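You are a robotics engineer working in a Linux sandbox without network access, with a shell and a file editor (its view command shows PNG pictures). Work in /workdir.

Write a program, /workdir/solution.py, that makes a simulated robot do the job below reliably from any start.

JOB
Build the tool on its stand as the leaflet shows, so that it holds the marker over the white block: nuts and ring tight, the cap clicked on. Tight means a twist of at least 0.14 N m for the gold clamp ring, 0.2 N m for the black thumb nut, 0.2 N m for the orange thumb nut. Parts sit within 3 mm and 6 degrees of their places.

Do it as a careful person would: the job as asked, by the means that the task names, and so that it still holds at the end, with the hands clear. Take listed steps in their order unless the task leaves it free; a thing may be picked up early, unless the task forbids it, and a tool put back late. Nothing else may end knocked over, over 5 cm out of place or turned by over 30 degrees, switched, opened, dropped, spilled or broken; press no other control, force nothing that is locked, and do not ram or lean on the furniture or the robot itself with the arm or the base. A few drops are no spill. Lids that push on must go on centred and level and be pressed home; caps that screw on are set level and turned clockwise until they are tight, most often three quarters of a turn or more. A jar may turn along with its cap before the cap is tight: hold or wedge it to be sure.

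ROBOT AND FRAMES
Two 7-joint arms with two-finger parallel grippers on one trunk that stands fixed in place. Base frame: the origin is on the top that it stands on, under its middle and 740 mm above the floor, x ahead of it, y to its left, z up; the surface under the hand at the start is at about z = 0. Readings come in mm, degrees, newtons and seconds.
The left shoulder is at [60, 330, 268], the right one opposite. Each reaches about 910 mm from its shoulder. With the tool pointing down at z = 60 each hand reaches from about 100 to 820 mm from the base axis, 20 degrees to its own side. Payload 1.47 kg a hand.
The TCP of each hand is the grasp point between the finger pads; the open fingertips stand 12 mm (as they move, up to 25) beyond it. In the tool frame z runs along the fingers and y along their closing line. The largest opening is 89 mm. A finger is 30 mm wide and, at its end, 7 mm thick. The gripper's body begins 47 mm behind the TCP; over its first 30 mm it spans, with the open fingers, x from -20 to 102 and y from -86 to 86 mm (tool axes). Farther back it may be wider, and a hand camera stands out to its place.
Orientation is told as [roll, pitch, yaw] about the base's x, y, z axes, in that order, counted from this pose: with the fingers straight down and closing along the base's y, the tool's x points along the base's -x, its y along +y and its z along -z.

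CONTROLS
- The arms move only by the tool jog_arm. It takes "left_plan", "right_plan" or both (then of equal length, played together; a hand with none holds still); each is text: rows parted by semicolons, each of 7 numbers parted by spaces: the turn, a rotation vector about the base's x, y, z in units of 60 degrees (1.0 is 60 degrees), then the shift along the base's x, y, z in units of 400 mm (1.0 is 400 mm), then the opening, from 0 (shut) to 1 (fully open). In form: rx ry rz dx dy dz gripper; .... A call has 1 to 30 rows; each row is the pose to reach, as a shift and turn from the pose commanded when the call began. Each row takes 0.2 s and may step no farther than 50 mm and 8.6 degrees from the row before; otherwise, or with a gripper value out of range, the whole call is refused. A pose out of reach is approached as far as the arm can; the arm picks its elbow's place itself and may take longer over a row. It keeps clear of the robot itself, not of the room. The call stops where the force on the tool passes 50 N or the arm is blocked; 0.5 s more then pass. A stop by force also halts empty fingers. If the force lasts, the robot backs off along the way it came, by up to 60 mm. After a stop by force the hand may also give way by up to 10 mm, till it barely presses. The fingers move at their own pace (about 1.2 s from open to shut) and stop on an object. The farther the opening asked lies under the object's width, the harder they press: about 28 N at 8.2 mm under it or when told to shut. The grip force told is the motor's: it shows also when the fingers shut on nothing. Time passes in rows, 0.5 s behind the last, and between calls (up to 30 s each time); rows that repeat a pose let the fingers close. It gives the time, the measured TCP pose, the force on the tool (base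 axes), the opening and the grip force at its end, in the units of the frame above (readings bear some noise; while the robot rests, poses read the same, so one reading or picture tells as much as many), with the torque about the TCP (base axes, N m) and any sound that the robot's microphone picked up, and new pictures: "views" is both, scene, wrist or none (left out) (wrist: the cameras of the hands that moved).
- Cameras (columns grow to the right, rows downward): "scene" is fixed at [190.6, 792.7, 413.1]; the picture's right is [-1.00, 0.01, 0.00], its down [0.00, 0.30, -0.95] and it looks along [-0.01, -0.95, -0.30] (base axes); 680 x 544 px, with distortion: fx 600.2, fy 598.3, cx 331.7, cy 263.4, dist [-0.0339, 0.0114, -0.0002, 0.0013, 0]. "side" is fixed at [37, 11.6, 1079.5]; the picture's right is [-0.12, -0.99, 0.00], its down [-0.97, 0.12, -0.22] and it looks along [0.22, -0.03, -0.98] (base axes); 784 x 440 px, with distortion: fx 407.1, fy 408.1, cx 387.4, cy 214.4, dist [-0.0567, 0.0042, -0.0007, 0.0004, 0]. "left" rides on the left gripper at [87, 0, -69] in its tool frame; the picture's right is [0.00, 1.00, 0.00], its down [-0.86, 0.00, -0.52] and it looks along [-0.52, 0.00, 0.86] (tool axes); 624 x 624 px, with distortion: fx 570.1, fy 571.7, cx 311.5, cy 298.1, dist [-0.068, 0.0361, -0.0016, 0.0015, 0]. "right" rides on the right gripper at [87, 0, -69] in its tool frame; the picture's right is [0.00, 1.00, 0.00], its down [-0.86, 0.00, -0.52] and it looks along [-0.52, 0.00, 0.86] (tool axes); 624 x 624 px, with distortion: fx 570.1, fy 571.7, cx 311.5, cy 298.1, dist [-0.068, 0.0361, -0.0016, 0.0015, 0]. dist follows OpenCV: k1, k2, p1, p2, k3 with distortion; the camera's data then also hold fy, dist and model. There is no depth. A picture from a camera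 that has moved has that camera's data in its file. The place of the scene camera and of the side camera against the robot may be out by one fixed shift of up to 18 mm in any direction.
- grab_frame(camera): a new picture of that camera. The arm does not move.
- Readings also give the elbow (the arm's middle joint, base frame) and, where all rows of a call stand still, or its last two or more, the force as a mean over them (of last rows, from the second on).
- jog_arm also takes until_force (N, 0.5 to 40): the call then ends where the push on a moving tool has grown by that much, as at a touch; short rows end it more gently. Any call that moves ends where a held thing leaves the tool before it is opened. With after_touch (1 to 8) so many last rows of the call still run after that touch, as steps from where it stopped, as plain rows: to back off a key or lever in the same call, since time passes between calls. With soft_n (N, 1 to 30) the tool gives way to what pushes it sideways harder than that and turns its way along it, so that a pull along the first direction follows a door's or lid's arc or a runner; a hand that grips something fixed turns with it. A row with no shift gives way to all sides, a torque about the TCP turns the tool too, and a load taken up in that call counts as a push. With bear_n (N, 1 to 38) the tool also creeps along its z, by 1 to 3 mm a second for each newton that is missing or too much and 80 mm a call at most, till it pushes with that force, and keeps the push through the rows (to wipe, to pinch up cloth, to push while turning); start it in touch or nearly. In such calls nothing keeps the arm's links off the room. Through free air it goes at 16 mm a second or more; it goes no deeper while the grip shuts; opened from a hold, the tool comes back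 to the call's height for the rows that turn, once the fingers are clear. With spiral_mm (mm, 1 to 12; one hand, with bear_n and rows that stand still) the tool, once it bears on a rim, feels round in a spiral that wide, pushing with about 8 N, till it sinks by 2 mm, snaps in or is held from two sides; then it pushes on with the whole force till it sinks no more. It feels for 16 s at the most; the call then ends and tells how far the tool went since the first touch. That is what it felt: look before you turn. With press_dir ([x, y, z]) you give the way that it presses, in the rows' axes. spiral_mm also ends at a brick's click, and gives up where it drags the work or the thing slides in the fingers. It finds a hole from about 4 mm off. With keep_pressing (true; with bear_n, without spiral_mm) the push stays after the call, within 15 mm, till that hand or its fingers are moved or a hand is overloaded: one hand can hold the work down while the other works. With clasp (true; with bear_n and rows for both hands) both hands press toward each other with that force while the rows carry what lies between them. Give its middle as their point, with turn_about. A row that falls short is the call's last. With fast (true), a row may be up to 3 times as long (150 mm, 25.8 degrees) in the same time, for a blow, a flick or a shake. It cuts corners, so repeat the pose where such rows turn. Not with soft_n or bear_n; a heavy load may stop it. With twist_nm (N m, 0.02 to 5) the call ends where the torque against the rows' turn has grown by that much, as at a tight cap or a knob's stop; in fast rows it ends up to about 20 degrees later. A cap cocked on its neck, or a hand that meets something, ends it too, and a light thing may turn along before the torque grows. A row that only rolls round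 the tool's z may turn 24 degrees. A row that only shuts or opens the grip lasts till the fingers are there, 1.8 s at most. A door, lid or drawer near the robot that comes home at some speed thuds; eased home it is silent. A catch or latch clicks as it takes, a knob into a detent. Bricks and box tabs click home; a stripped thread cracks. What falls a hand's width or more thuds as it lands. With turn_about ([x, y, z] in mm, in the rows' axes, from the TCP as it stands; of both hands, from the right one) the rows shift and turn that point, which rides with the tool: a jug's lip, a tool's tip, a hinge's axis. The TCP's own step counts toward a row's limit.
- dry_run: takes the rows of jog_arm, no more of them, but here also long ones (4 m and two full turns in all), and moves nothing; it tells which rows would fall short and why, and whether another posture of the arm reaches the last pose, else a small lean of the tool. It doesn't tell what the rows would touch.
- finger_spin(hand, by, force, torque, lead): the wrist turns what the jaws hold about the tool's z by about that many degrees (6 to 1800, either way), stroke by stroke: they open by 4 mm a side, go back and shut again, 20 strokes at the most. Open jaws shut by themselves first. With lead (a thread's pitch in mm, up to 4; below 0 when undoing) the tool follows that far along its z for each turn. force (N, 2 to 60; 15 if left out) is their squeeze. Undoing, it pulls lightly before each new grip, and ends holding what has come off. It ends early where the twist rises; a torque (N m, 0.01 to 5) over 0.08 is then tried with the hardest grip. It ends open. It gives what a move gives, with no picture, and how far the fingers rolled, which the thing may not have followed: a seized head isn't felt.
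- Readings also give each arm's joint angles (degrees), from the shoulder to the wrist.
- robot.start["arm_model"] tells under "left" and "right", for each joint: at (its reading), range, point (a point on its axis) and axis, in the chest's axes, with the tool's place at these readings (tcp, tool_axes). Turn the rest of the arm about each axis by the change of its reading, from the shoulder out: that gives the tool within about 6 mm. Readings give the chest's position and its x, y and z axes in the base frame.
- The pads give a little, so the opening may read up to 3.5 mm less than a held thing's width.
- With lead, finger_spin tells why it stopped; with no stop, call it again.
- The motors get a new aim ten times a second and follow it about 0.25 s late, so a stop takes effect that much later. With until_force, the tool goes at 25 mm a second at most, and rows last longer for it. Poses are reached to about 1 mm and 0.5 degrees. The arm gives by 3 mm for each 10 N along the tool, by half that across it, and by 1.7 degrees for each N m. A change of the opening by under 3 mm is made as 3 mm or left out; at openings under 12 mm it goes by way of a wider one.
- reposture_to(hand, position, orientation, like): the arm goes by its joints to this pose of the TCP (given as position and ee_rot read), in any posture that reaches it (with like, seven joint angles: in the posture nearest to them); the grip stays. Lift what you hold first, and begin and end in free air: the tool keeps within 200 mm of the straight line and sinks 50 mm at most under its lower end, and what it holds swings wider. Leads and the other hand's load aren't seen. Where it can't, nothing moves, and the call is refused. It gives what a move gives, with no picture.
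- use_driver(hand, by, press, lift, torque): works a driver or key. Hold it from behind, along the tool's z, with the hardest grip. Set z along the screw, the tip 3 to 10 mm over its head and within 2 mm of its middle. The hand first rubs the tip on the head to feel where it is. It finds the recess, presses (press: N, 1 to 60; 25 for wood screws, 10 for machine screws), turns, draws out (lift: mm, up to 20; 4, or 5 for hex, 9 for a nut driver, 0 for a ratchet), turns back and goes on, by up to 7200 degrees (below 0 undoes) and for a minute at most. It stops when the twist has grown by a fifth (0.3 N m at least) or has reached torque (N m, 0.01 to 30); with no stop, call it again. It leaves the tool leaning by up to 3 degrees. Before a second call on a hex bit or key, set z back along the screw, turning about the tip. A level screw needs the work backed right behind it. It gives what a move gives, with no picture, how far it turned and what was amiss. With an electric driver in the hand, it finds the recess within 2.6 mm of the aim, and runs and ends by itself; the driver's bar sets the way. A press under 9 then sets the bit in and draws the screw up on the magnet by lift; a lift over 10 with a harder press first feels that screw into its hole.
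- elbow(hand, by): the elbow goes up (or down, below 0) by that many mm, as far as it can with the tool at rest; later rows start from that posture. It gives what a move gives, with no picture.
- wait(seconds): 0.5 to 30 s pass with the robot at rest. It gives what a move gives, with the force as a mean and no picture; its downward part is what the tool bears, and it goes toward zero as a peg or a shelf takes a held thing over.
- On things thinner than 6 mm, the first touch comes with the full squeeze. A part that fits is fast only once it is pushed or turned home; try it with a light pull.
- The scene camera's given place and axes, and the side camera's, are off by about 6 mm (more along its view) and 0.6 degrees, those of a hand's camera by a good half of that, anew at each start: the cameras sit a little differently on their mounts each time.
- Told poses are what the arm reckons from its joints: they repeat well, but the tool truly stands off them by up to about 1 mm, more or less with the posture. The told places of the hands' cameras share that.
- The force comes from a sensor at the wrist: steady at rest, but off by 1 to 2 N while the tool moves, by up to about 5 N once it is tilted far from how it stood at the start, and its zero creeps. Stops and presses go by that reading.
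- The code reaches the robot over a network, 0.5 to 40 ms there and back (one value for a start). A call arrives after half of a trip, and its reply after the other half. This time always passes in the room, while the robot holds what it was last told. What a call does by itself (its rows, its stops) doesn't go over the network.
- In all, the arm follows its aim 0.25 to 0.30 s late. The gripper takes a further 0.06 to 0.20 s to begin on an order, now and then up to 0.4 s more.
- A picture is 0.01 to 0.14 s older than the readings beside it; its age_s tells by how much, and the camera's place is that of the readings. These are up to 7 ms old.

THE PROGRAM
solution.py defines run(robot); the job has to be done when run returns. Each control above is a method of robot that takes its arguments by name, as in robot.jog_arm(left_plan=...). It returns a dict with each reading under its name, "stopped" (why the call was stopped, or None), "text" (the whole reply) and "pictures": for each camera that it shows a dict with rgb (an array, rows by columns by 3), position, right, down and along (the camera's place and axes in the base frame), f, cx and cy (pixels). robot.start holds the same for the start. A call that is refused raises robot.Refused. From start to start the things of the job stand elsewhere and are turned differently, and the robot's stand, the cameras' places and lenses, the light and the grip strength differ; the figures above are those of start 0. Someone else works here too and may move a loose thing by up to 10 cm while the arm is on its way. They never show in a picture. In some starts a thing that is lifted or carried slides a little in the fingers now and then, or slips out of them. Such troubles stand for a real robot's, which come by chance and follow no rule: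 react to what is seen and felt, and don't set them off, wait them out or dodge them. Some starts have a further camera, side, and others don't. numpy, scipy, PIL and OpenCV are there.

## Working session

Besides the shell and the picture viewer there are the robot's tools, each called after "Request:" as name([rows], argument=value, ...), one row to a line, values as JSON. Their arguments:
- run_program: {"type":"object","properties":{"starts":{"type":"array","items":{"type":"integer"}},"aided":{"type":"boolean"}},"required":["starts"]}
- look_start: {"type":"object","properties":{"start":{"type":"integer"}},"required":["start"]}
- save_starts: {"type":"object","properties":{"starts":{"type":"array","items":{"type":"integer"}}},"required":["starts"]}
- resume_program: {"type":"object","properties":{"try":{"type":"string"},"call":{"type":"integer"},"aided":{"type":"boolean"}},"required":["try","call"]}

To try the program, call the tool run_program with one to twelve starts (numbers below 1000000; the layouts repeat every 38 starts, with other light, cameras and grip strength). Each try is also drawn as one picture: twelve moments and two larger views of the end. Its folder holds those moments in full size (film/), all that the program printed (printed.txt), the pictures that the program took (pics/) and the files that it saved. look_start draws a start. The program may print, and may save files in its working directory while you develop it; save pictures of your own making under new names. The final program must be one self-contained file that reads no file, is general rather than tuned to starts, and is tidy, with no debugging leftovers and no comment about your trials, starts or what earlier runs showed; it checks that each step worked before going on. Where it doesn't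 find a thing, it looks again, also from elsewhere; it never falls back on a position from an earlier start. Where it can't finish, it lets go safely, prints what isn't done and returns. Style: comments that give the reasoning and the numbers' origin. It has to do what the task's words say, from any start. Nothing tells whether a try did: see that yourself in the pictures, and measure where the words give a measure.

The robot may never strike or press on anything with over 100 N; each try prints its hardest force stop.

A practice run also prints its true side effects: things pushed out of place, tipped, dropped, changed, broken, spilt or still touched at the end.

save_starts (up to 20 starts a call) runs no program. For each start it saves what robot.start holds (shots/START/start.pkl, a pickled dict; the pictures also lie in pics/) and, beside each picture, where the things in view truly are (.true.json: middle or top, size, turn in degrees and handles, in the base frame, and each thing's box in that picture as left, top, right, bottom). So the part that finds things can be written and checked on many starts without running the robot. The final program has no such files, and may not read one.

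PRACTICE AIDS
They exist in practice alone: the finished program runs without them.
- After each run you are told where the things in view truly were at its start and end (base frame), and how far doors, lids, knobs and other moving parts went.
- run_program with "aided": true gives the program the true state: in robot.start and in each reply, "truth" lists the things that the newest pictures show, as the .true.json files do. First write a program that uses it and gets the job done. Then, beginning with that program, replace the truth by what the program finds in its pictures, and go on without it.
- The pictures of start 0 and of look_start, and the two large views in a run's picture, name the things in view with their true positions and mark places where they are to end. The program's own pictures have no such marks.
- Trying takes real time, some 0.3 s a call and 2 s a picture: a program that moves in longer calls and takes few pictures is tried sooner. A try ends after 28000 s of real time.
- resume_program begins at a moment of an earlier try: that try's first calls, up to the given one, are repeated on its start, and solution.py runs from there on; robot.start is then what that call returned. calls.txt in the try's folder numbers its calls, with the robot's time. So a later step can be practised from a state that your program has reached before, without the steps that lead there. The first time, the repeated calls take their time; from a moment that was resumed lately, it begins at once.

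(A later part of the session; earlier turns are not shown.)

```bash
cd /workdir; cat src/f_survey.py src/f_tfind.py
```

```text
# ---------------------------------------------------------------- finding things

ON_BENCH = {"stand": 1, "easel": 1, "rack": 1, "body": 1, "block": 1, "mount": 1, "carriage": 1, "plate": 1,
            "post": 2, "black nut": 2, "orange nut": 1, "ring": 1}
# Where the other parts stand in the rack: along it, and the height of their lower end.
IN_RACK = (("rod", -95, 4), ("rod", -55, 4), ("spring", -20, 20), ("spring", 15, 20), ("cap", 50, 20), ("marker", 90, 23))


def overlap(a, b):
    """Whether two things claim the same room, by more than the 4 mm that a far look may be off."""
    apart = norm(carry(a.pose, a.shape.middle) - carry(b.pose, b.shape.middle))
    if not 22 < apart < 450:
        return apart <= 22
    for outer, inner in ((a, b), (b, a)):
        back = inverse(outer.pose) @ inner.pose
        points = carry(back, np.r_[inner.shape.skin[::3], [inner.shape.middle]])
        if any((points @ faces[:, :3].T + faces[:, 3]).max(1).min() < -4 for faces in outer.shape.solids):
            return True
    return False


def in_frame(tool, points):
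    """Which points a hand's camera would show well: inside the picture, and not near the fingers."""
    local = carry(inverse(tool @ CAMERA), points)
    x, y = local[:, :2].T / np.maximum(local[:, 2], 1)
    return (np.abs(x) < 0.47 - 0.5 * (y - 0.05).clip(0)) & (y > -0.45) & (y < 0.33)


def calibrate(hand, views):
    """Correct the camera's place on the hand so that all its looks at the stand agree.

    In each look the stand and the open fingers are fitted freely. The fingers
    fix where the camera is; the stand, seen from several sides, how it is turned.
    Until the stand has been found, the fingers alone must do.
    """
    stand = hand.cell.stand
    others = hand.cell.solids(without=[stand])
    # What is expected: the mount within 2 to 3 mm and 0.3 degrees; the stand flat on the table.
    prior = np.r_[2, 2, 3, np.radians([0.3] * 3), 20, 20, 1.5, np.radians([0.15, 0.15, 5])] ** -2.0
    total, stand_pose = np.zeros(12), stand.pose if stand else pose()
    for turn, reaches in enumerate(((16, 10, 6, 4), (40, 24, 16, 10, 6, 3), (16, 10, 6, 3), (4, 2, 2))):
        A, b = np.diag(prior), -prior * total
        for view, shape in itertools.product(views, [SHAPES["stand"]] * bool(stand) + [OPEN_FINGERS] * bool(turn)):
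            is_stand = shape is not OPEN_FINGERS
            expected = stand_pose if is_stand else view.tool
            centre = expected[:3, 3]
            T, support = fit(view, shape, expected, (3, 3, 3, 0.3, 0.3, 0.3) if turn else ON_TABLE,
                             reaches[-4:] if is_stand else reaches, others)
            if support < (0.5 if is_stand else 0.75):
                continue
            seen, pull = Sight(view, shape, T, others).equations(T, centre, 2)
            pull += seen @ np.r_[T[:3, 3] - centre, np.radians(turn_between(expected, T))]
            # Each look at the stand has an error of its own: the arm reckons to 0.5 mm, and the
            # plate's bevelled edge leaves its distance open. The fingers are the same in all looks.
            slip = np.r_[(0.5, 0.5, 2) if is_stand else (0.1, 0.1, 0.1), np.radians([0.15, 0.15, 0.1])]
            loosen = np.linalg.inv(np.eye(6) + seen * slip ** 2) / (1 if is_stand else len(views))
            R, lever = view.camera[:3, :3], np.cross(np.eye(3), centre - view.eye)
            jacobian = np.c_[np.block([[R, -lever @ R], [0 * R, R]]), -np.eye(6) * is_stand]
            A, b = A + jacobian.T @ loosen @ seen @ jacobian, b - jacobian.T @ loosen @ pull
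        step = np.linalg.solve(A, b)
        total += step
        hand.mount = hand.mount @ twisted(np.eye(4), step[:6], np.zeros(3))
        stand_pose = twisted(stand_pose, step[6:], stand_pose[:3, 3])


def stations_round(hand, point):
    """Up to three tool poses, well apart, from which the hand's camera looks at a point; and their total cost."""
    around, options = Surroundings(hand, later=True), []
    for yaw, (distance, pitch, cost) in itertools.product(range(0, 360, 30), ((320, 0, 0), (320, 20, 1), (430, 10, 2))):
        T = tool_pose(point, yaw, pitch) @ pose(*(-CAMERA[:3, 3] - distance * CAMERA[:3, 2]))
        if around.tool_gap(T, FULL_OPENING) > 25:
            eye = carry(T, CAMERA[:3, 3])
            hidden = any(blocked(shape.solids, carry(inverse(at), [point]), carry(inverse(at), eye))[0]
                         for shape, at in hand.cell.solids())
            options.append((cost + 3 * hidden + around.posture([T])[0] + hand.distrust(T), yaw, T))
    chosen = []
    for cost, yaw, T in sorted(options, key=lambda option: option[0]):
        if cost < 8 and len(chosen) < 3 and all(abs(wrap(yaw - other)) > 70 for _, other, _ in chosen):
            chosen.append((cost, yaw, T))
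    return sum(cost - 8 for cost, _, _ in chosen), [T for _, _, T in chosen]


def look_round(hands, point, count=3):
    """Pictures of a point from so many sides, by the hand that reaches round it best."""
    # A hand that is parked has a long way to come.
    _, stations, hand = min(((cost + norm(hand.pose[:2, 3] - point[:2]) / 200, stations, hand) for hand in hands
                             for cost, stations in [stations_round(hand, point)]), key=lambda option: option[0])
    views = []
    for T in stations[:count]:
        try:
            hand.cell.make_way(hand)
            hand.travel(T, opening=FULL_OPENING)
            views.append(hand.look())
        except Trouble as why:
            print(why)
            hand.failures.append(T)
    return views


class Survey:
    """Looks over the bench from high up, always from where most of the unseen table shows."""

    HEIGHT = 400.0      # the fingertips stay over 100 mm above the easel, the tallest thing

    def __init__(self, cell):
        self.cell = cell
        self.spots = np.array([(x, y, 10.0) for x in range(-20, 700, 40) for y in range(-960, 961, 40)])
        self.views, self.sightings = [], []

    def shown(self, tool):
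        shown = in_frame(tool, self.spots)
        for thing in self.cell.things:
            if thing.kind in ("trunk", "easel", "corner"):
                back = inverse(thing.pose)
                shown[shown] = ~blocked(thing.shape.solids, carry(back, self.spots[shown]),
                                        carry(back @ tool, CAMERA[:3, 3]), -12)
        return shown

    def next_station(self, hand, looks):
        """The best place for another look by this hand, while its half has table seen fewer times than that."""
        side = np.sign(hand.arm.shoulder[1])
        seen = sum(self.shown(view.tool) * 1 for view in self.views) + np.zeros(len(self.spots))
        wanted = self.cell.on_bench(self.spots) & (side * self.spots[:, 1] > -30) & (seen < looks)
        around = Surroundings(hand)
        stations = [tool_pose((x, side * y, self.HEIGHT), yaw) for x in (260, 350, 440)
                    for y in range(-60, 560, 100) for yaw in range(0, 360, 30)]
        gains = [(self.shown(T) & wanted).sum() for T in stations]
        for k in np.argsort(gains)[::-1]:
            if gains[k] < 4:
                break
            if around.tool_gap(stations[k], FULL_OPENING) > 45 and around.posture([stations[k]])[0] < 1:
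                return stations[k]
        return None

    def study(self, view):
        if np.allclose(view.hand.mount, np.eye(4)):
            calibrate(view.hand, [view])
        self.views.append(view)
        ahead = view.eye[:2] + 250 * view.camera[:2, 2] / norm(view.camera[:2, 2])
        self.sightings += [(support, kind, T, view) for kind in TOP_FACES
                           for support, T in search(view, kind, ahead, 330) if support > 0.55]
        self.sort_out()

    def sort_out(self):
        """Keep the best-supported sightings that fit together: no two in one place, none behind the easel."""
        def agreeing(kind, T):
            """The same thing in other views, which are off by up to 12 mm before the cameras are calibrated."""
            best = {}
            for support, other, at, view in self.sightings:
                if other == kind and norm(at[:2, 3] - T[:2, 3]) < 14:
                    best[view] = max(best.get(view, (0,)), (support, *at[:2, 3]))
            return np.array(list(best.values()))

        ranked = []
        for support, kind, T, view in self.sightings:
            same = agreeing(kind, T)
            middle = np.average(same[:, 1:], 0, weights=same[:, 0] - 0.5)
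            ranked.append((support + 0.08 * min(len(same) - 1, 2), kind, shifted(T, *(middle - T[:2, 3])), view))
        order = {"stand": 0, "easel": 1, "rack": 2}
        ranked.sort(key=lambda r: (order.get(r[1], 3), -r[0]))
        cell = self.cell
        cell.things = cell.all_of("trunk")
        for score, kind, T, view in ranked:
            thing = Thing(kind, T)
            if (score < 0.7 or len(cell.all_of(kind)) >= ON_BENCH[kind]
                    or not (100 < T[0, 3] < 450 if kind == "stand" else cell.stand and cell.on_bench(T[None, :3, 3])[0])
                    or any(overlap(thing, other) for other in cell.things)
                    or any(blocked(e.shape.solids, carry(inverse(e.pose), [thing.middle]), carry(inverse(e.pose), view.eye), 5)[0]
                           for e in cell.all_of("easel"))):
                continue
            cell.things.append(thing)
            if kind == "stand":
                cell.things += [Thing("corner", pose(*(T[:2, 3] + corner))) for corner in CORNERS]
        # Until the stand tells where the walls are, they are taken to be as near as the bench allows.
        cell.things.append(Thing("walls", pose(*(cell.stand.pose[:2, 3] if cell.stand else (230, 230)))))
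        for rack in cell.all_of("rack"):
            cell.things += [Thing(kind, rack.pose @ pose(x, 0, z), rack) for kind, x, z in IN_RACK]

    def missing(self):
        return [kind for kind, count in ON_BENCH.items() if len(self.cell.all_of(kind)) < count]

    def sweep(self, looks):
        """Look until all the table has been seen so many times; after the first round, only while something is missing."""
        for hand in self.cell.hands:
            for _ in range(8):
                station = self.next_station(hand, looks) if looks == 1 or self.missing() else None
                if station is None:
                    break
                self.cell.make_way(hand, self.HEIGHT)
                hand.travel(station, floor=self.HEIGHT)
                self.study(hand.look())

    def calibrate(self):
        """Calibrate both cameras on three looks at the stand or more, and study all the pictures anew."""
        stand, views = self.cell.stand, self.views
        for hand in self.cell.hands:
            good = sum(Sight(view, stand.shape, stand.pose).share > 0.6 for view in views if view.hand is hand)
            if good < 3:
                views += look_round([hand], stand.middle, 3 - good)
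            calibrate(hand, [view for view in views if view.hand is hand])
        self.views, self.sightings = [], []
        for view in views:
            self.study(view)

    def run(self):
        cell = self.cell
        self.sort_out()
        for looks in (1, 2, 3):
            if not cell.stand:
                self.sweep(looks)
        if cell.stand:
            self.calibrate()
        for looks in (1, 2, 3):
            self.sweep(looks)
        for kind in self.missing():
            if kind in ("stand", "rack", "easel"):
                raise Trouble(f"the {kind} was not found")
            for _ in range(ON_BENCH[kind] - len(cell.all_of(kind))):
                cell.things.append(Thing(kind, cell.stand.pose))
                cell.things[-1].lost = True


# ---------------------------------------------------------------- things that have moved

FLAT = (1, 1, 0, 0, 0, 1)       # the freedoms of a thing that lies on a level top
STANDING = (1, 1, 0, 0, 0, 0)   # and of a round one that stands there
ROUND = DISCS + ("rod", "spring", "marker", "cap")


def clues_to(cell, views, thing, near):
    known = [other for other in cell.known(without=[thing]) if other.kind != "walls"]
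    return [Clues(view, known, thing.kind, near) for view in views]


def least_likeness(kind):
    """Chance matches reach 0.2, and 0.3 for the two plain lines of a rod; a spring's outline is ragged."""
    return {"rod": 0.36, "spring": 0.22}.get(kind, 0.35)


def leads(cell, clues, near):
    """The places at which the views show something unexplained, likeliest first, each with its number of views."""
    across = np.arange(-260, 261, 5)
    heights = (5, 16, 28, 45) if len(clues) > 1 else (8,)
    grid = np.stack(np.meshgrid(near[0] + across, near[1] + across, heights), -1).reshape(-1, 3)
    grid = grid[cell.on_bench(grid)]
    strangeness, shown = np.array([clue.strangeness(grid) for clue in clues]).swapaxes(0, 1)
    views = shown.sum(0)
    # What only one view shows is taken to lie on the table.
    merit = (np.sqrt(strangeness).sum(0) / (views + 0.3)) ** 2 * ((views > 1) | (grid[:, 2] < 10))
    found = []
    while merit.max(initial=0) > 0.08 and len(found) < 6:
        best = merit.argmax()
        found.append((merit[best], grid[best], views[best]))
        merit[norm(grid[:, :2] - grid[best, :2]) < 35] = 0
    return found


def settle(cell, clues, thing, score, T):
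    """Note a pose that was found. Most fallen parts are back in the rack, or lie flat or stand upright on
    the table, the stand or the rack; that fixes their pose better than pictures do."""
    kind, shape, rack = thing.kind, thing.shape, cell.all_of("rack")[0]
    middle = carry(T, shape.middle)
    if kind in EITHER_END and T[2, 2] < 0:
        T = centred(shape, T @ pose(pitch=180), middle)
    tilt, way = tilt_of(T), np.degrees(np.arctan2(T[1, 2], T[0, 2]))
    if kind in ROUND:
        T = centred(shape, pose(yaw=way, pitch=tilt), middle)
    slots = [rack.pose @ pose(x, 0, z) for other, x, z in IN_RACK if other == kind and tilt < 25]
    slots = [slot for slot in slots if norm(slot[:2, 3] - T[:2, 3]) < 8 and T[2, 3] < slot[2, 3] + 40]
    square = 90 * round(tilt / 90)
    if slots:
        rest = slots[0]
    else:
        rest = centred(shape, pose(yaw=way if square else yaw_of(T), pitch=square), middle)
        low = carry(rest, shape.skin)[:, 2].min()
        rest = shifted(rest, z=min((0, PLATE_TOP, 20), key=lambda level: abs(level - low)) - low)
    rest_score, rest = polish(clues, shape, rest, FLAT, (1.4, 1, 0.7))
    T = rest if abs(tilt - square) < 15 and rest_score > 0.85 * score else T
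    if kind == "block" and sum(striped_end(clue.view, T) for clue in clues) < 0:
        T = T @ pose(yaw=180)
    thing.pose, thing.base, thing.lost = T, rack if slots else None, False


def find(cell, thing):
    """Find a part that has fallen or was moved: look round where it was last, follow up whatever
    looks strange, and go over the whole bench from there outward."""
    last = np.r_[thing.middle[:2], 10]
    spots = np.array([(x, y, 10) for x in range(60, 700, 190) for y in range(-900, 901, 200)], float)
    spots = spots[cell.on_bench(spots)]
    queue = [(1.0, last, 3)] + [(0.12 - norm(spot - last) / 5000, spot, 1) for spot in spots if norm(spot - last) > 110]
    checked, visits = [], 0
    while queue and visits < 12:
        _, point, count = queue.pop(int(np.argmax([merit for merit, _, _ in queue])))
        if any(norm(point[:2] - other[:2]) < 35 for other in checked):
            continue
        visits += count > 1
        views = look_round(cell.hands, point, count)
        if not views:
            continue
        clues = clues_to(cell, views, thing, point)
        matches = []
        for merit, lead, shown in leads(cell, clues, point):
            # Three views with the part well inside them give its pose; any other lead needs its own looks.
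            if shown > 1 and norm(lead[:2] - point[:2]) < 75:
                matches.append(best_pose(clues, thing.kind, lead))
                if matches[-1][0] > 0.55:
                    break
            else:
                queue.append((merit, lead, 3))
        score, T = max(matches, key=lambda match: match[0], default=(0.0, None))
        if score > least_likeness(thing.kind):
            settle(cell, clues, thing, score, T)
            return
        checked += [point] * (count > 1)
    raise Trouble(f"the {thing.kind} can't be found")


def relocate(cell, view, thing, least):
    """Measure a loose thing again from close by. With less support than the least, it counts as lost."""
    others, before = cell.solids(without=[thing]), thing.pose
    upright = tilt_of(before) < 1
    if thing.base:      # the rack shows better than the thin, shiny things in it
        rack = thing.base
        T, support = fit(view, rack.shape, rack.pose, reaches=(16, 10, 6, 3, 2, 2), others=cell.solids(without=[rack]))
        if support > 0.6:
            cell.move(rack, T)
        if thing.kind in ("marker", "cap") and upright:
            T, support = fit(view, thing.shape, thing.pose, (1, 1, 0.05, 1, 1, 0.01), (16, 10, 6, 3, 2, 2), others)
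            thing.pose = T if support > 0.5 else thing.pose
    elif thing.kind in TOP_FACES and upright:
        T, support = fit(view, thing.shape, before, reaches=(12, 8, 5, 3, 2, 2), others=others)
        if support < 0.6 and before[2, 3] < 1:
            support, T = max([(support, T), *search(view, thing.kind, before[:2, 3], 30, others=others)], key=lambda f: f[0])
        # A round or square part may have been measured in another of its like turns.
        period = 1e-6 if thing.kind in ROUND else {"post": 90, "mount": 180}.get(thing.kind, 360)
        thing.lost = support < least
        thing.pose = before if thing.lost else T @ pose(yaw=period * round(wrap(yaw_of(before) - yaw_of(T)) / period))
    else:
        score, T = polish(clues_to(cell, [view], thing, thing.middle), thing.shape, before,
                          STANDING if upright and thing.kind in ROUND else FLAT)
        thing.lost = score < least * least_likeness(thing.kind)
        thing.pose = before if thing.lost else T
    if thing.lost:
        raise Trouble(f"the {thing.kind} is not where it was")
```

```bash
cd /workdir; cat src/g_plan.py src/i_run.py
```

```text
# ---------------------------------------------------------------- choosing grips

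# The plain ways to hold a standing part: where along it, the fingertips' height over its
# base, the hand's yaws in its frame, its width between the pads, and a cost.
Grip = collections.namedtuple("Grip", "x tips yaws width cost", defaults=[0.0])
ACROSS, SQUARE, ANY = (0, 180), (0, 90, 180, 270), tuple(range(0, 360, 15))
GRIPS = {"mount": [Grip(0, 2.5, ANY, 55.6)],
         "block": [Grip(x, 12, ACROSS, 54, abs(x) / 50) for x in (0, -14, 14)],
         "post": [Grip(0, 48, SQUARE, 24.9)],
         "body": [Grip(18, 22, (0,), 17.7)],            # the strut, over the middle of its mass
         "black nut": [Grip(0, 7, (0,), 25.8)],
         "orange nut": [Grip(0, 6, (0,), 25.8)],
         "ring": [Grip(0, 6, (0,), 27.5)],
         # high, so that the palm stays over the rods and the stud; the second way hides the work from the camera
         "carriage": [Grip(-21, 18, (0,), 47.7), Grip(-21, 18, (180,), 47.7, 1.5)],
         "plate": [Grip(0, 3, ACROSS, 48), Grip(0, 3, (90, 270), 44)],
         "rod": [Grip(x, 70, (0,), 6) for x in (-7, 7)],            # off the pads' middle, to clear the column
         "spring": [Grip(x, 18, (0,), 10.4) for x in (-6, 6)],
         "marker": [Grip(0, 72, (0,), 12.2)],
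         "cap": [Grip(0, 24, ACROSS, 15.4)]}            # beside its clip
# A part that has fallen over is pinched at a slant, somewhere on this stretch of its axis.
WAISTS = {"post": (0, 75), "rod": (3, 92), "spring": (0, 34), "marker": (42, 97), "cap": (0, 47),
          "black nut": (5, 14.3), "orange nut": (5, 14.3), "ring": (0.5, 14.5)}

APPROACH = 115.0    # from this far back the camera has the part near the middle of its picture
RELEASE = 8.0       # the fingers let go by 4 mm a side
VIEW_GAP = 40.0     # with this much air under it, a held part doesn't hide its place from the camera
EASY = 5.5          # a plan that costs more has a joint near its end or a finger close to something
RELAY = 4.0         # the cost of putting a part down and taking it up anew

# A way to take a part. start is the part's pose, hold its pose in the tool frame, and pitch the tool's
# slant against its axis (above 0 the camera rises). With grazing, the fingertips go down to the floor.
Pick = collections.namedtuple("Pick", "cost start hold width pitch grazing hand opening", defaults=(False, None, None))


def hold_of(grip, yaw, pitch=0.0):
    """The part's pose in the tool frame. A leaning pad keeps its low corner at the fingertips' height, near the part's middle."""
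    tips = tool_pose((grip.x, 0, grip.tips + 15.5 * abs(np.sin(np.radians(pitch)))), yaw, pitch)
    return inverse(tips @ pose(x=6 * np.sign(pitch), z=-fingertip(grip.width)))


def floor_under(shape, T):
    return max(carry(T, shape.skin)[:, 2].min(), 0)


def plain_grips(kind, start, pitches):
    """Groups of picks; those of a group differ only in the side from which a round part is taken."""
    for grip, pitch in itertools.product(GRIPS[kind], pitches):
        for yaw in grip.yaws:
            yield [Pick(grip.cost + abs(pitch) / 10 + (kind == "cap" and spin != 0), start @ pose(yaw=spin),
                        hold_of(grip, yaw, pitch), grip.width, pitch) for spin in (ANY if kind in ROUND else (0,))]


def pinches(kind, start, pitches):
    """Groups of picks across a fallen part's axis, with the tool at most 62 degrees off the upright.

    The pads reach 12 mm past the axis, or 5, or down to 1 mm over the floor. The longer the
    stretch of the axis between them (the bite), the less the part can swivel.
    """
    width, (low, high), floor = GRIPS[kind][0].width, WAISTS[kind], floor_under(SHAPES[kind], start)
    pads, tip, axis = hand_boxes(width)[:2], fingertip(width), np.outer(np.arange(low, high, 0.5), (0, 0, 1))
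    ends = [start, start @ pose(z=low + high, pitch=180)] if kind in EITHER_END else [start]
    starts = [end @ pose(yaw=spin) for end in ends for spin in range(0, 360, 90 if kind == "post" else 30)]
    for pitch, share in itertools.product(pitches, (0.5,) if kind in DISCS else (0.2, 0.5, 0.8)):
        slant, group = tool_pose((0, 0, low + share * (high - low)), 0, pitch), []
        for at in starts:
            _, askew, upward = (at @ slant)[2, :3]
            for deepest in (12, 5) if upward < -0.47 and abs(askew) < 0.6 else ():
                options = []
                for x in (0, -5, 5, -10, 10):
                    T = at @ slant @ pose(x=x, z=-tip)
                    room = (lowest(pads, T) - floor - 1) / -upward
                    hold = inverse(backed(T, -min(room, deepest))) @ at
                    across, _, along = carry(hold, axis).T
                    bite = ((np.abs(across) < 14.5) & (along < tip - 1) & (along > tip - 40)).sum() / 2
                    cost = (4 * (1 + upward) + 2 * abs(askew) + (20 - min(bite, 20)) / 10 + abs(share - 0.5)
                            + abs(x) / 50 + (deepest < 12))
                    options += [Pick(cost, at, hold, width, pitch, room < deepest)] * bool(bite >= 4.5)
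                group += sorted(options, key=lambda pick: pick.cost)[:1]
        yield group


def crowding(gap):
    """The cost of passing this close to something; 3 mm is what the errors of sight and arm may take."""
    return np.inf if gap < 1.5 else 4 * (1 - min(gap, 20) / 20) ** 2 + 6 * (gap < 3)


def room_cost(around, shape, start, hold, opening):
    """The cost of the tight places when the tool comes in along its z to a part, and leaves with it."""
    T, boxes = start @ inverse(hold), hand_boxes(opening)
    if (lowest(boxes[:2], T) < around.floor + 0.5 or lowest(boxes[4:], T) < around.floor + 4
            or box_gap(swept(boxes, APPROACH), inverse(hold), shape.skin) < 2):
        return np.inf
    return crowding(min(around.gap(swept(boxes, APPROACH), T), around.gap(shape.bounds, backed(T, 0.7 * APPROACH) @ hold)))


def way_in(around, T):
    """The cost and the posture for coming in to a tool pose along its z."""
    return around.posture([backed(T, APPROACH), T])


def picks(hand, thing, start, seating):
    """The best pick of each group that this hand can make, cheapest first.

    For seating the part at once, a screw must be held along its axis, and the camera must stay high enough
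    to see the place. What stands in the rack has to be drawn out along its axis.
    """
    kind = thing.kind
    if tilt_of(start) < 25:
        groups = plain_grips(kind, start, (0,) if seating or start is thing.pose and thing.base else (0, -15, 15, -30, 30, -45, 45))
    elif kind in WAISTS and not (seating and kind in DISCS):
        groups = pinches(kind, start, range(-15, 91, 15) if seating else range(-165, 181, 15))
    else:
        return []
    around = Surroundings(hand, [thing], later=True, floor=floor_under(thing.shape, start))
    found, strains = [], {}
    for group in groups:
        best = Pick(np.inf, None, None, None, None)
        for pick, (spare, penalty) in itertools.product(sorted(group, key=lambda pick: pick.cost), ((16, 0), (9, 1))):
            T = pick.start @ inverse(pick.hold)
            way, cost = T[:3, :3].round(3).tobytes(), pick.cost + penalty + hand.distrust(T)
            if cost + strains.get(way, 0) < best.cost:
                cost += room_cost(around, thing.shape, pick.start, pick.hold, pick.width + spare)
                if cost < best.cost and way not in strains:
                    strains[way] = way_in(around, T)[0]
                if cost + strains.get(way, 0) < best.cost:
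                    best = pick._replace(cost=cost + strains[way], hand=hand, opening=pick.width + spare)
        found += [best] * bool(best.hand)
    return sorted(found, key=lambda pick: pick.cost)


def best_seat(around, step, hold, opening):
    """The cheapest of the step's yaws for a part held like this, as (cost, yaw, posture above the place)."""
    options, boxes = [(np.inf, None, None)], hand_boxes(opening)
    for yaw in step.yaws:
        seat = step.seat(yaw)
        T = shifted(seat, z=step.fall) @ inverse(hold)
        stops = [T] + [turned(T, swing, seat[:3, 3]) for swing in ((30, -30) if step.torque else ())]
        gap = min(lowest(boxes, T), *(around.gap(boxes, P) for P in stops + [shifted(T, z=step.entry / 2)]))
        # A place is known closely, so less room will do. The leaflet has the cap's clip at yaw 0.
        cost = crowding(gap + 2) / 2 + around.hand.distrust(T) + (step.kind == "cap") * abs(wrap(yaw)) / 90
        if gap > 1 and cost < min(option[0] for option in options):
            strain, joints = around.posture([shifted(T, z=step.entry + VIEW_GAP)] + stops)
            options.append((cost + strain, yaw, joints))
    return min(options, key=lambda option: option[0])


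def free_spot(pick, thing, will_do):
    """A pose on the table in which this pick can leave the part, and which will do for going on; or None.

    Upright is best; a disc rights itself from 15 degrees. Else the part is laid on its side.
    """
    hand, shape, kind = pick.hand, thing.shape, thing.kind
    around = Surroundings(hand, [thing], later=True)
    x0, y0 = hand.cell.stand.pose[:2, 3]
    spots = np.array([(x, y) for x in np.arange(180, x0 + 240, 20) for y in y0 + np.arange(-420, 421, 20)])
    room = cKDTree(around.points[around.points[:, 2] < 220, :2]).query(spots)[0] - shape.radius
    # Best is a spot with room round it, near the stand, and about 420 mm from this shoulder.
    cost = room.clip(max=90) / -25 + norm(spots - (x0, y0)) / 300 + np.abs(norm(spots - hand.arm.shoulder[:2]) - 420) / 150
    chosen = []
    for spot in spots[room > 10][np.argsort(cost[room > 10])]:
        if len(chosen) < 8 and all(norm(spot - other) > 70 for other in chosen):
            chosen.append(spot)
    for tilt in [0] * (kind not in ("rod", "marker")) + [-15, 15] * (kind in DISCS) + [-90, 90] * (kind in WAISTS):
        rest = centred(shape, pose(pitch=tilt), np.zeros(3))
        rest = shifted(rest, z=-carry(rest, shape.skin)[:, 2].min())
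        fall = max(1 - lowest(hand_boxes(pick.opening)[:2], rest @ inverse(pick.hold)), 0)
        if abs(pick.pitch + tilt) > 62 or fall > (6 if tilt or kind in DISCS else 1):
            continue
        for spot in chosen:
            options = []
            for T in (pose(*spot, 0, yaw) @ rest for yaw in range(0, 360, 30)):
                cost = room_cost(around, shape, shifted(T, z=fall), pick.hold, pick.opening)
                options.append((cost + way_in(around, T @ inverse(pick.hold))[0] if cost < EASY else cost, T))
            for cost, T in sorted(options, key=lambda option: option[0])[:3]:
                if cost < EASY and will_do(come_to_rest(shape, T)):
                    return T
    return None


def come_to_rest(shape, T):
    """The pose of a part that is let go on the table a little off the upright."""
    return pose(*(carry(T, shape.middle)[:2] - shape.middle[:2]), 0, yaw_of(T)) if 1 < tilt_of(T) < 25 and not shape.middle[:2].any() else T


def plan(cell, step, starts, relays=2):
    """The best way to begin a step with one of the (thing, pose) starts, as (cost, thing, pick, spot).

    With a spot, the part is first moved there: away from its neighbours, to the other hand, or to turn it over.
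    """
    best = np.inf, None, None, None
    for (thing, start), hand in itertools.product(starts, cell.hands):
        around = Surroundings(hand, [thing], later=True)
        for pick in picks(hand, thing, start, seating=True):
            cost = pick.cost + abs(pick.pitch) / 60
            if cost < best[0]:
                cost += best_seat(around, step, pick.hold, pick.width + RELEASE)[0]
                best = min(best, (cost, thing, pick, None), key=lambda option: option[0])
    if best[0] < EASY or not relays:
        return best
    options = sorted(((thing, pick) for (thing, start), hand in itertools.product(starts, cell.hands)
                      for pick in picks(hand, thing, start, seating=False)), key=lambda option: option[1].cost)
    for further in range(relays):
        for thing, pick in options[:24]:
            cost = pick.cost + RELAY * (further + 1)
            if cost < best[0]:
                spot = free_spot(pick, thing, lambda T: plan(cell, step, [(thing, T)], further)[0] < 2 * EASY * (further + 1))
                if spot is not None:
                    return cost, thing, pick, spot
    return best


# ---------------------------------------------------------------- the job

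class Step:
    """One part's place: a point and some yaws in the frame of the part that an earlier step has put on.

    rims are the heights over the seat at which the part may catch on its way down. It is let go
    at the height rest, from where it is screwed or pressed home; or it falls the last bit.
    """

    def __init__(self, kind, base, place, yaws, rims, rest=0.0, fall=0.0, torque=0.0, presses=()):
        self.kind, self.base, self.place, self.yaws, self.rims = kind, base, place, yaws, rims
        self.rest, self.fall, self.torque, self.presses = rest, fall, torque, presses
        self.entry = max(rims)
        self.thing = None       # the part, once it is on
        self.tried = None       # the hand and its pose at the last try
        self.turned = 0.0       # how far a nut has been run down
        self.begun = 0          # how many replies had come before this step
        self.truing = None      # what true_up is to do after it

    def seat(self, yaw):
        return self.base.thing.pose @ pose(*self.place, yaw)

    def true_pose(self):
        """The place if no part had any play."""
        return self.base.true_pose() @ pose(*self.place) if self.base else self.thing.pose

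    def undo(self):
        """The part is not on its place after all."""
        self.thing.placed, self.thing.lost, self.thing.base = False, True, None
        self.thing, self.turned = None, 0.0


BODY_AT = STUDS[0] - BAR_HOLES[0]
CARRIAGE_AT = ROD_HOLE[0] - CARRIAGE_HOLES
MARKER_AT = BODY_AT + CARRIAGE_AT + HOLDER


def leaflet(stand):
    """The steps in the leaflet's order. The heights follow from the parts' sizes and the depths of their holes."""
    base = Step("stand", None, None, None, [0])
    base.thing = stand
    body = Step("body", base, (BODY_AT, 0, PLATE_TOP + 75), (0,), [20])
    nuts = [Step("black nut", base, (x, 0, 100.8), ANY, [6.2], rest=6.2, torque=0.2) for x in STUDS]
    carriage = Step("carriage", body, (CARRIAGE_AT, 0, 23.8), (0,), [75])
    marker = Step("marker", carriage, (HOLDER, 0, -29), ANY, [65, 28], presses=[6])
    ring = Step("ring", carriage, (HOLDER, 0, 30), ANY, [63], rest=2.5, torque=0.14)
    nuts[1].truing = body, body, [inverse(tool_pose((COLUMN_STUD, 0, 94), yaw)) for yaw in ACROSS], 24
    ring.truing = carriage, ring, [hold_of(GRIPS["ring"][0], 0)], GRIPS["ring"][0].width
    rod_places = [(ROD_HOLE[0], side * ROD_HOLE[1]) for side in (-1, 1)]
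    return [Step("mount", base, (PEG, 0, PLATE_TOP), ACROSS, [6]),
            Step("block", base, (PEG, 0, PLATE_TOP + 24.3), (0,), [9.5]),
            *(Step("post", base, (x, 0, PLATE_TOP), SQUARE, [STUD_TOP - PLATE_TOP]) for x in STUDS),
            body,
            *nuts,
            *(Step("rod", body, (*place, 4), ANY, [20], presses=[8]) for place in rod_places),
            carriage,
            *(Step("spring", body, (*place, 53.5), ANY, [45], fall=10) for place in rod_places),
            Step("plate", body, (COLUMN_STUD + 11, 0, 88.8), (0,), [19.2, 10]),
            Step("orange nut", body, (COLUMN_STUD, 0, 100.7), ANY, [6.6], rest=6.6, torque=0.2),
            marker,
            ring,
            Step("cap", marker, (0, 0, 99.5), ANY, [22.5], rest=4, presses=[20, 27, 34])]


def recover(cell):
    """After trouble: get out of any tight place, and put a load back where it was taken."""
    for hand in cell.hands:
        for _ in range(3):
            try:
                if hand.way_out and hand.load:
                    hand.leave()
                elif hand.way_out:
                    let_go(hand, max(hand.opening, hand.width + RELEASE * (hand.opening == 0)))
                if hand.load:
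                    set_down(hand, hand.pick.start)
                break
            except Trouble as why:
                print(why)


def do_step(cell, step):
    """Put a part on and make it fast. A part may slip or be moved at any time, so the step gets ten tries."""
    step.begun = len(cell.sounds)
    for hand in cell.hands:
        hand.failures.clear()
    for _ in range(10):
        for thing in cell.things:
            if thing.lost:
                find(cell, thing)
        step.tried = None
        try:
            if not step.thing:
                install(fetch(cell, step), step)
            if step.torque:
                tighten(cell, step)
            if step.presses:
                press_home(cell, step)
            else:
                check(cell, step)
            if step.truing:
                true_up(cell, *step.truing)
            return
        except Trouble as why:
            print(why)
            if step.tried and "slipped" not in str(why):
                step.tried[0].failures.append(step.tried[1])
            recover(cell)
    raise Trouble(f"the {step.kind} could not be put on")


def run(robot):
    cell, left = Cell(robot), None
    try:
        Survey(cell).run()
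        left = leaflet(cell.stand)
        while left:
            do_step(cell, left[0])
            left.pop(0)
        print("The tool is built.")
    except Trouble as why:
        print(f"Giving up, as {why}. Not done:", ", ".join(step.kind for step in left) if left else "all")
    for hand in cell.hands:
        try:
            cell.make_way(hand)
        except Trouble as why:
            print(why)
```

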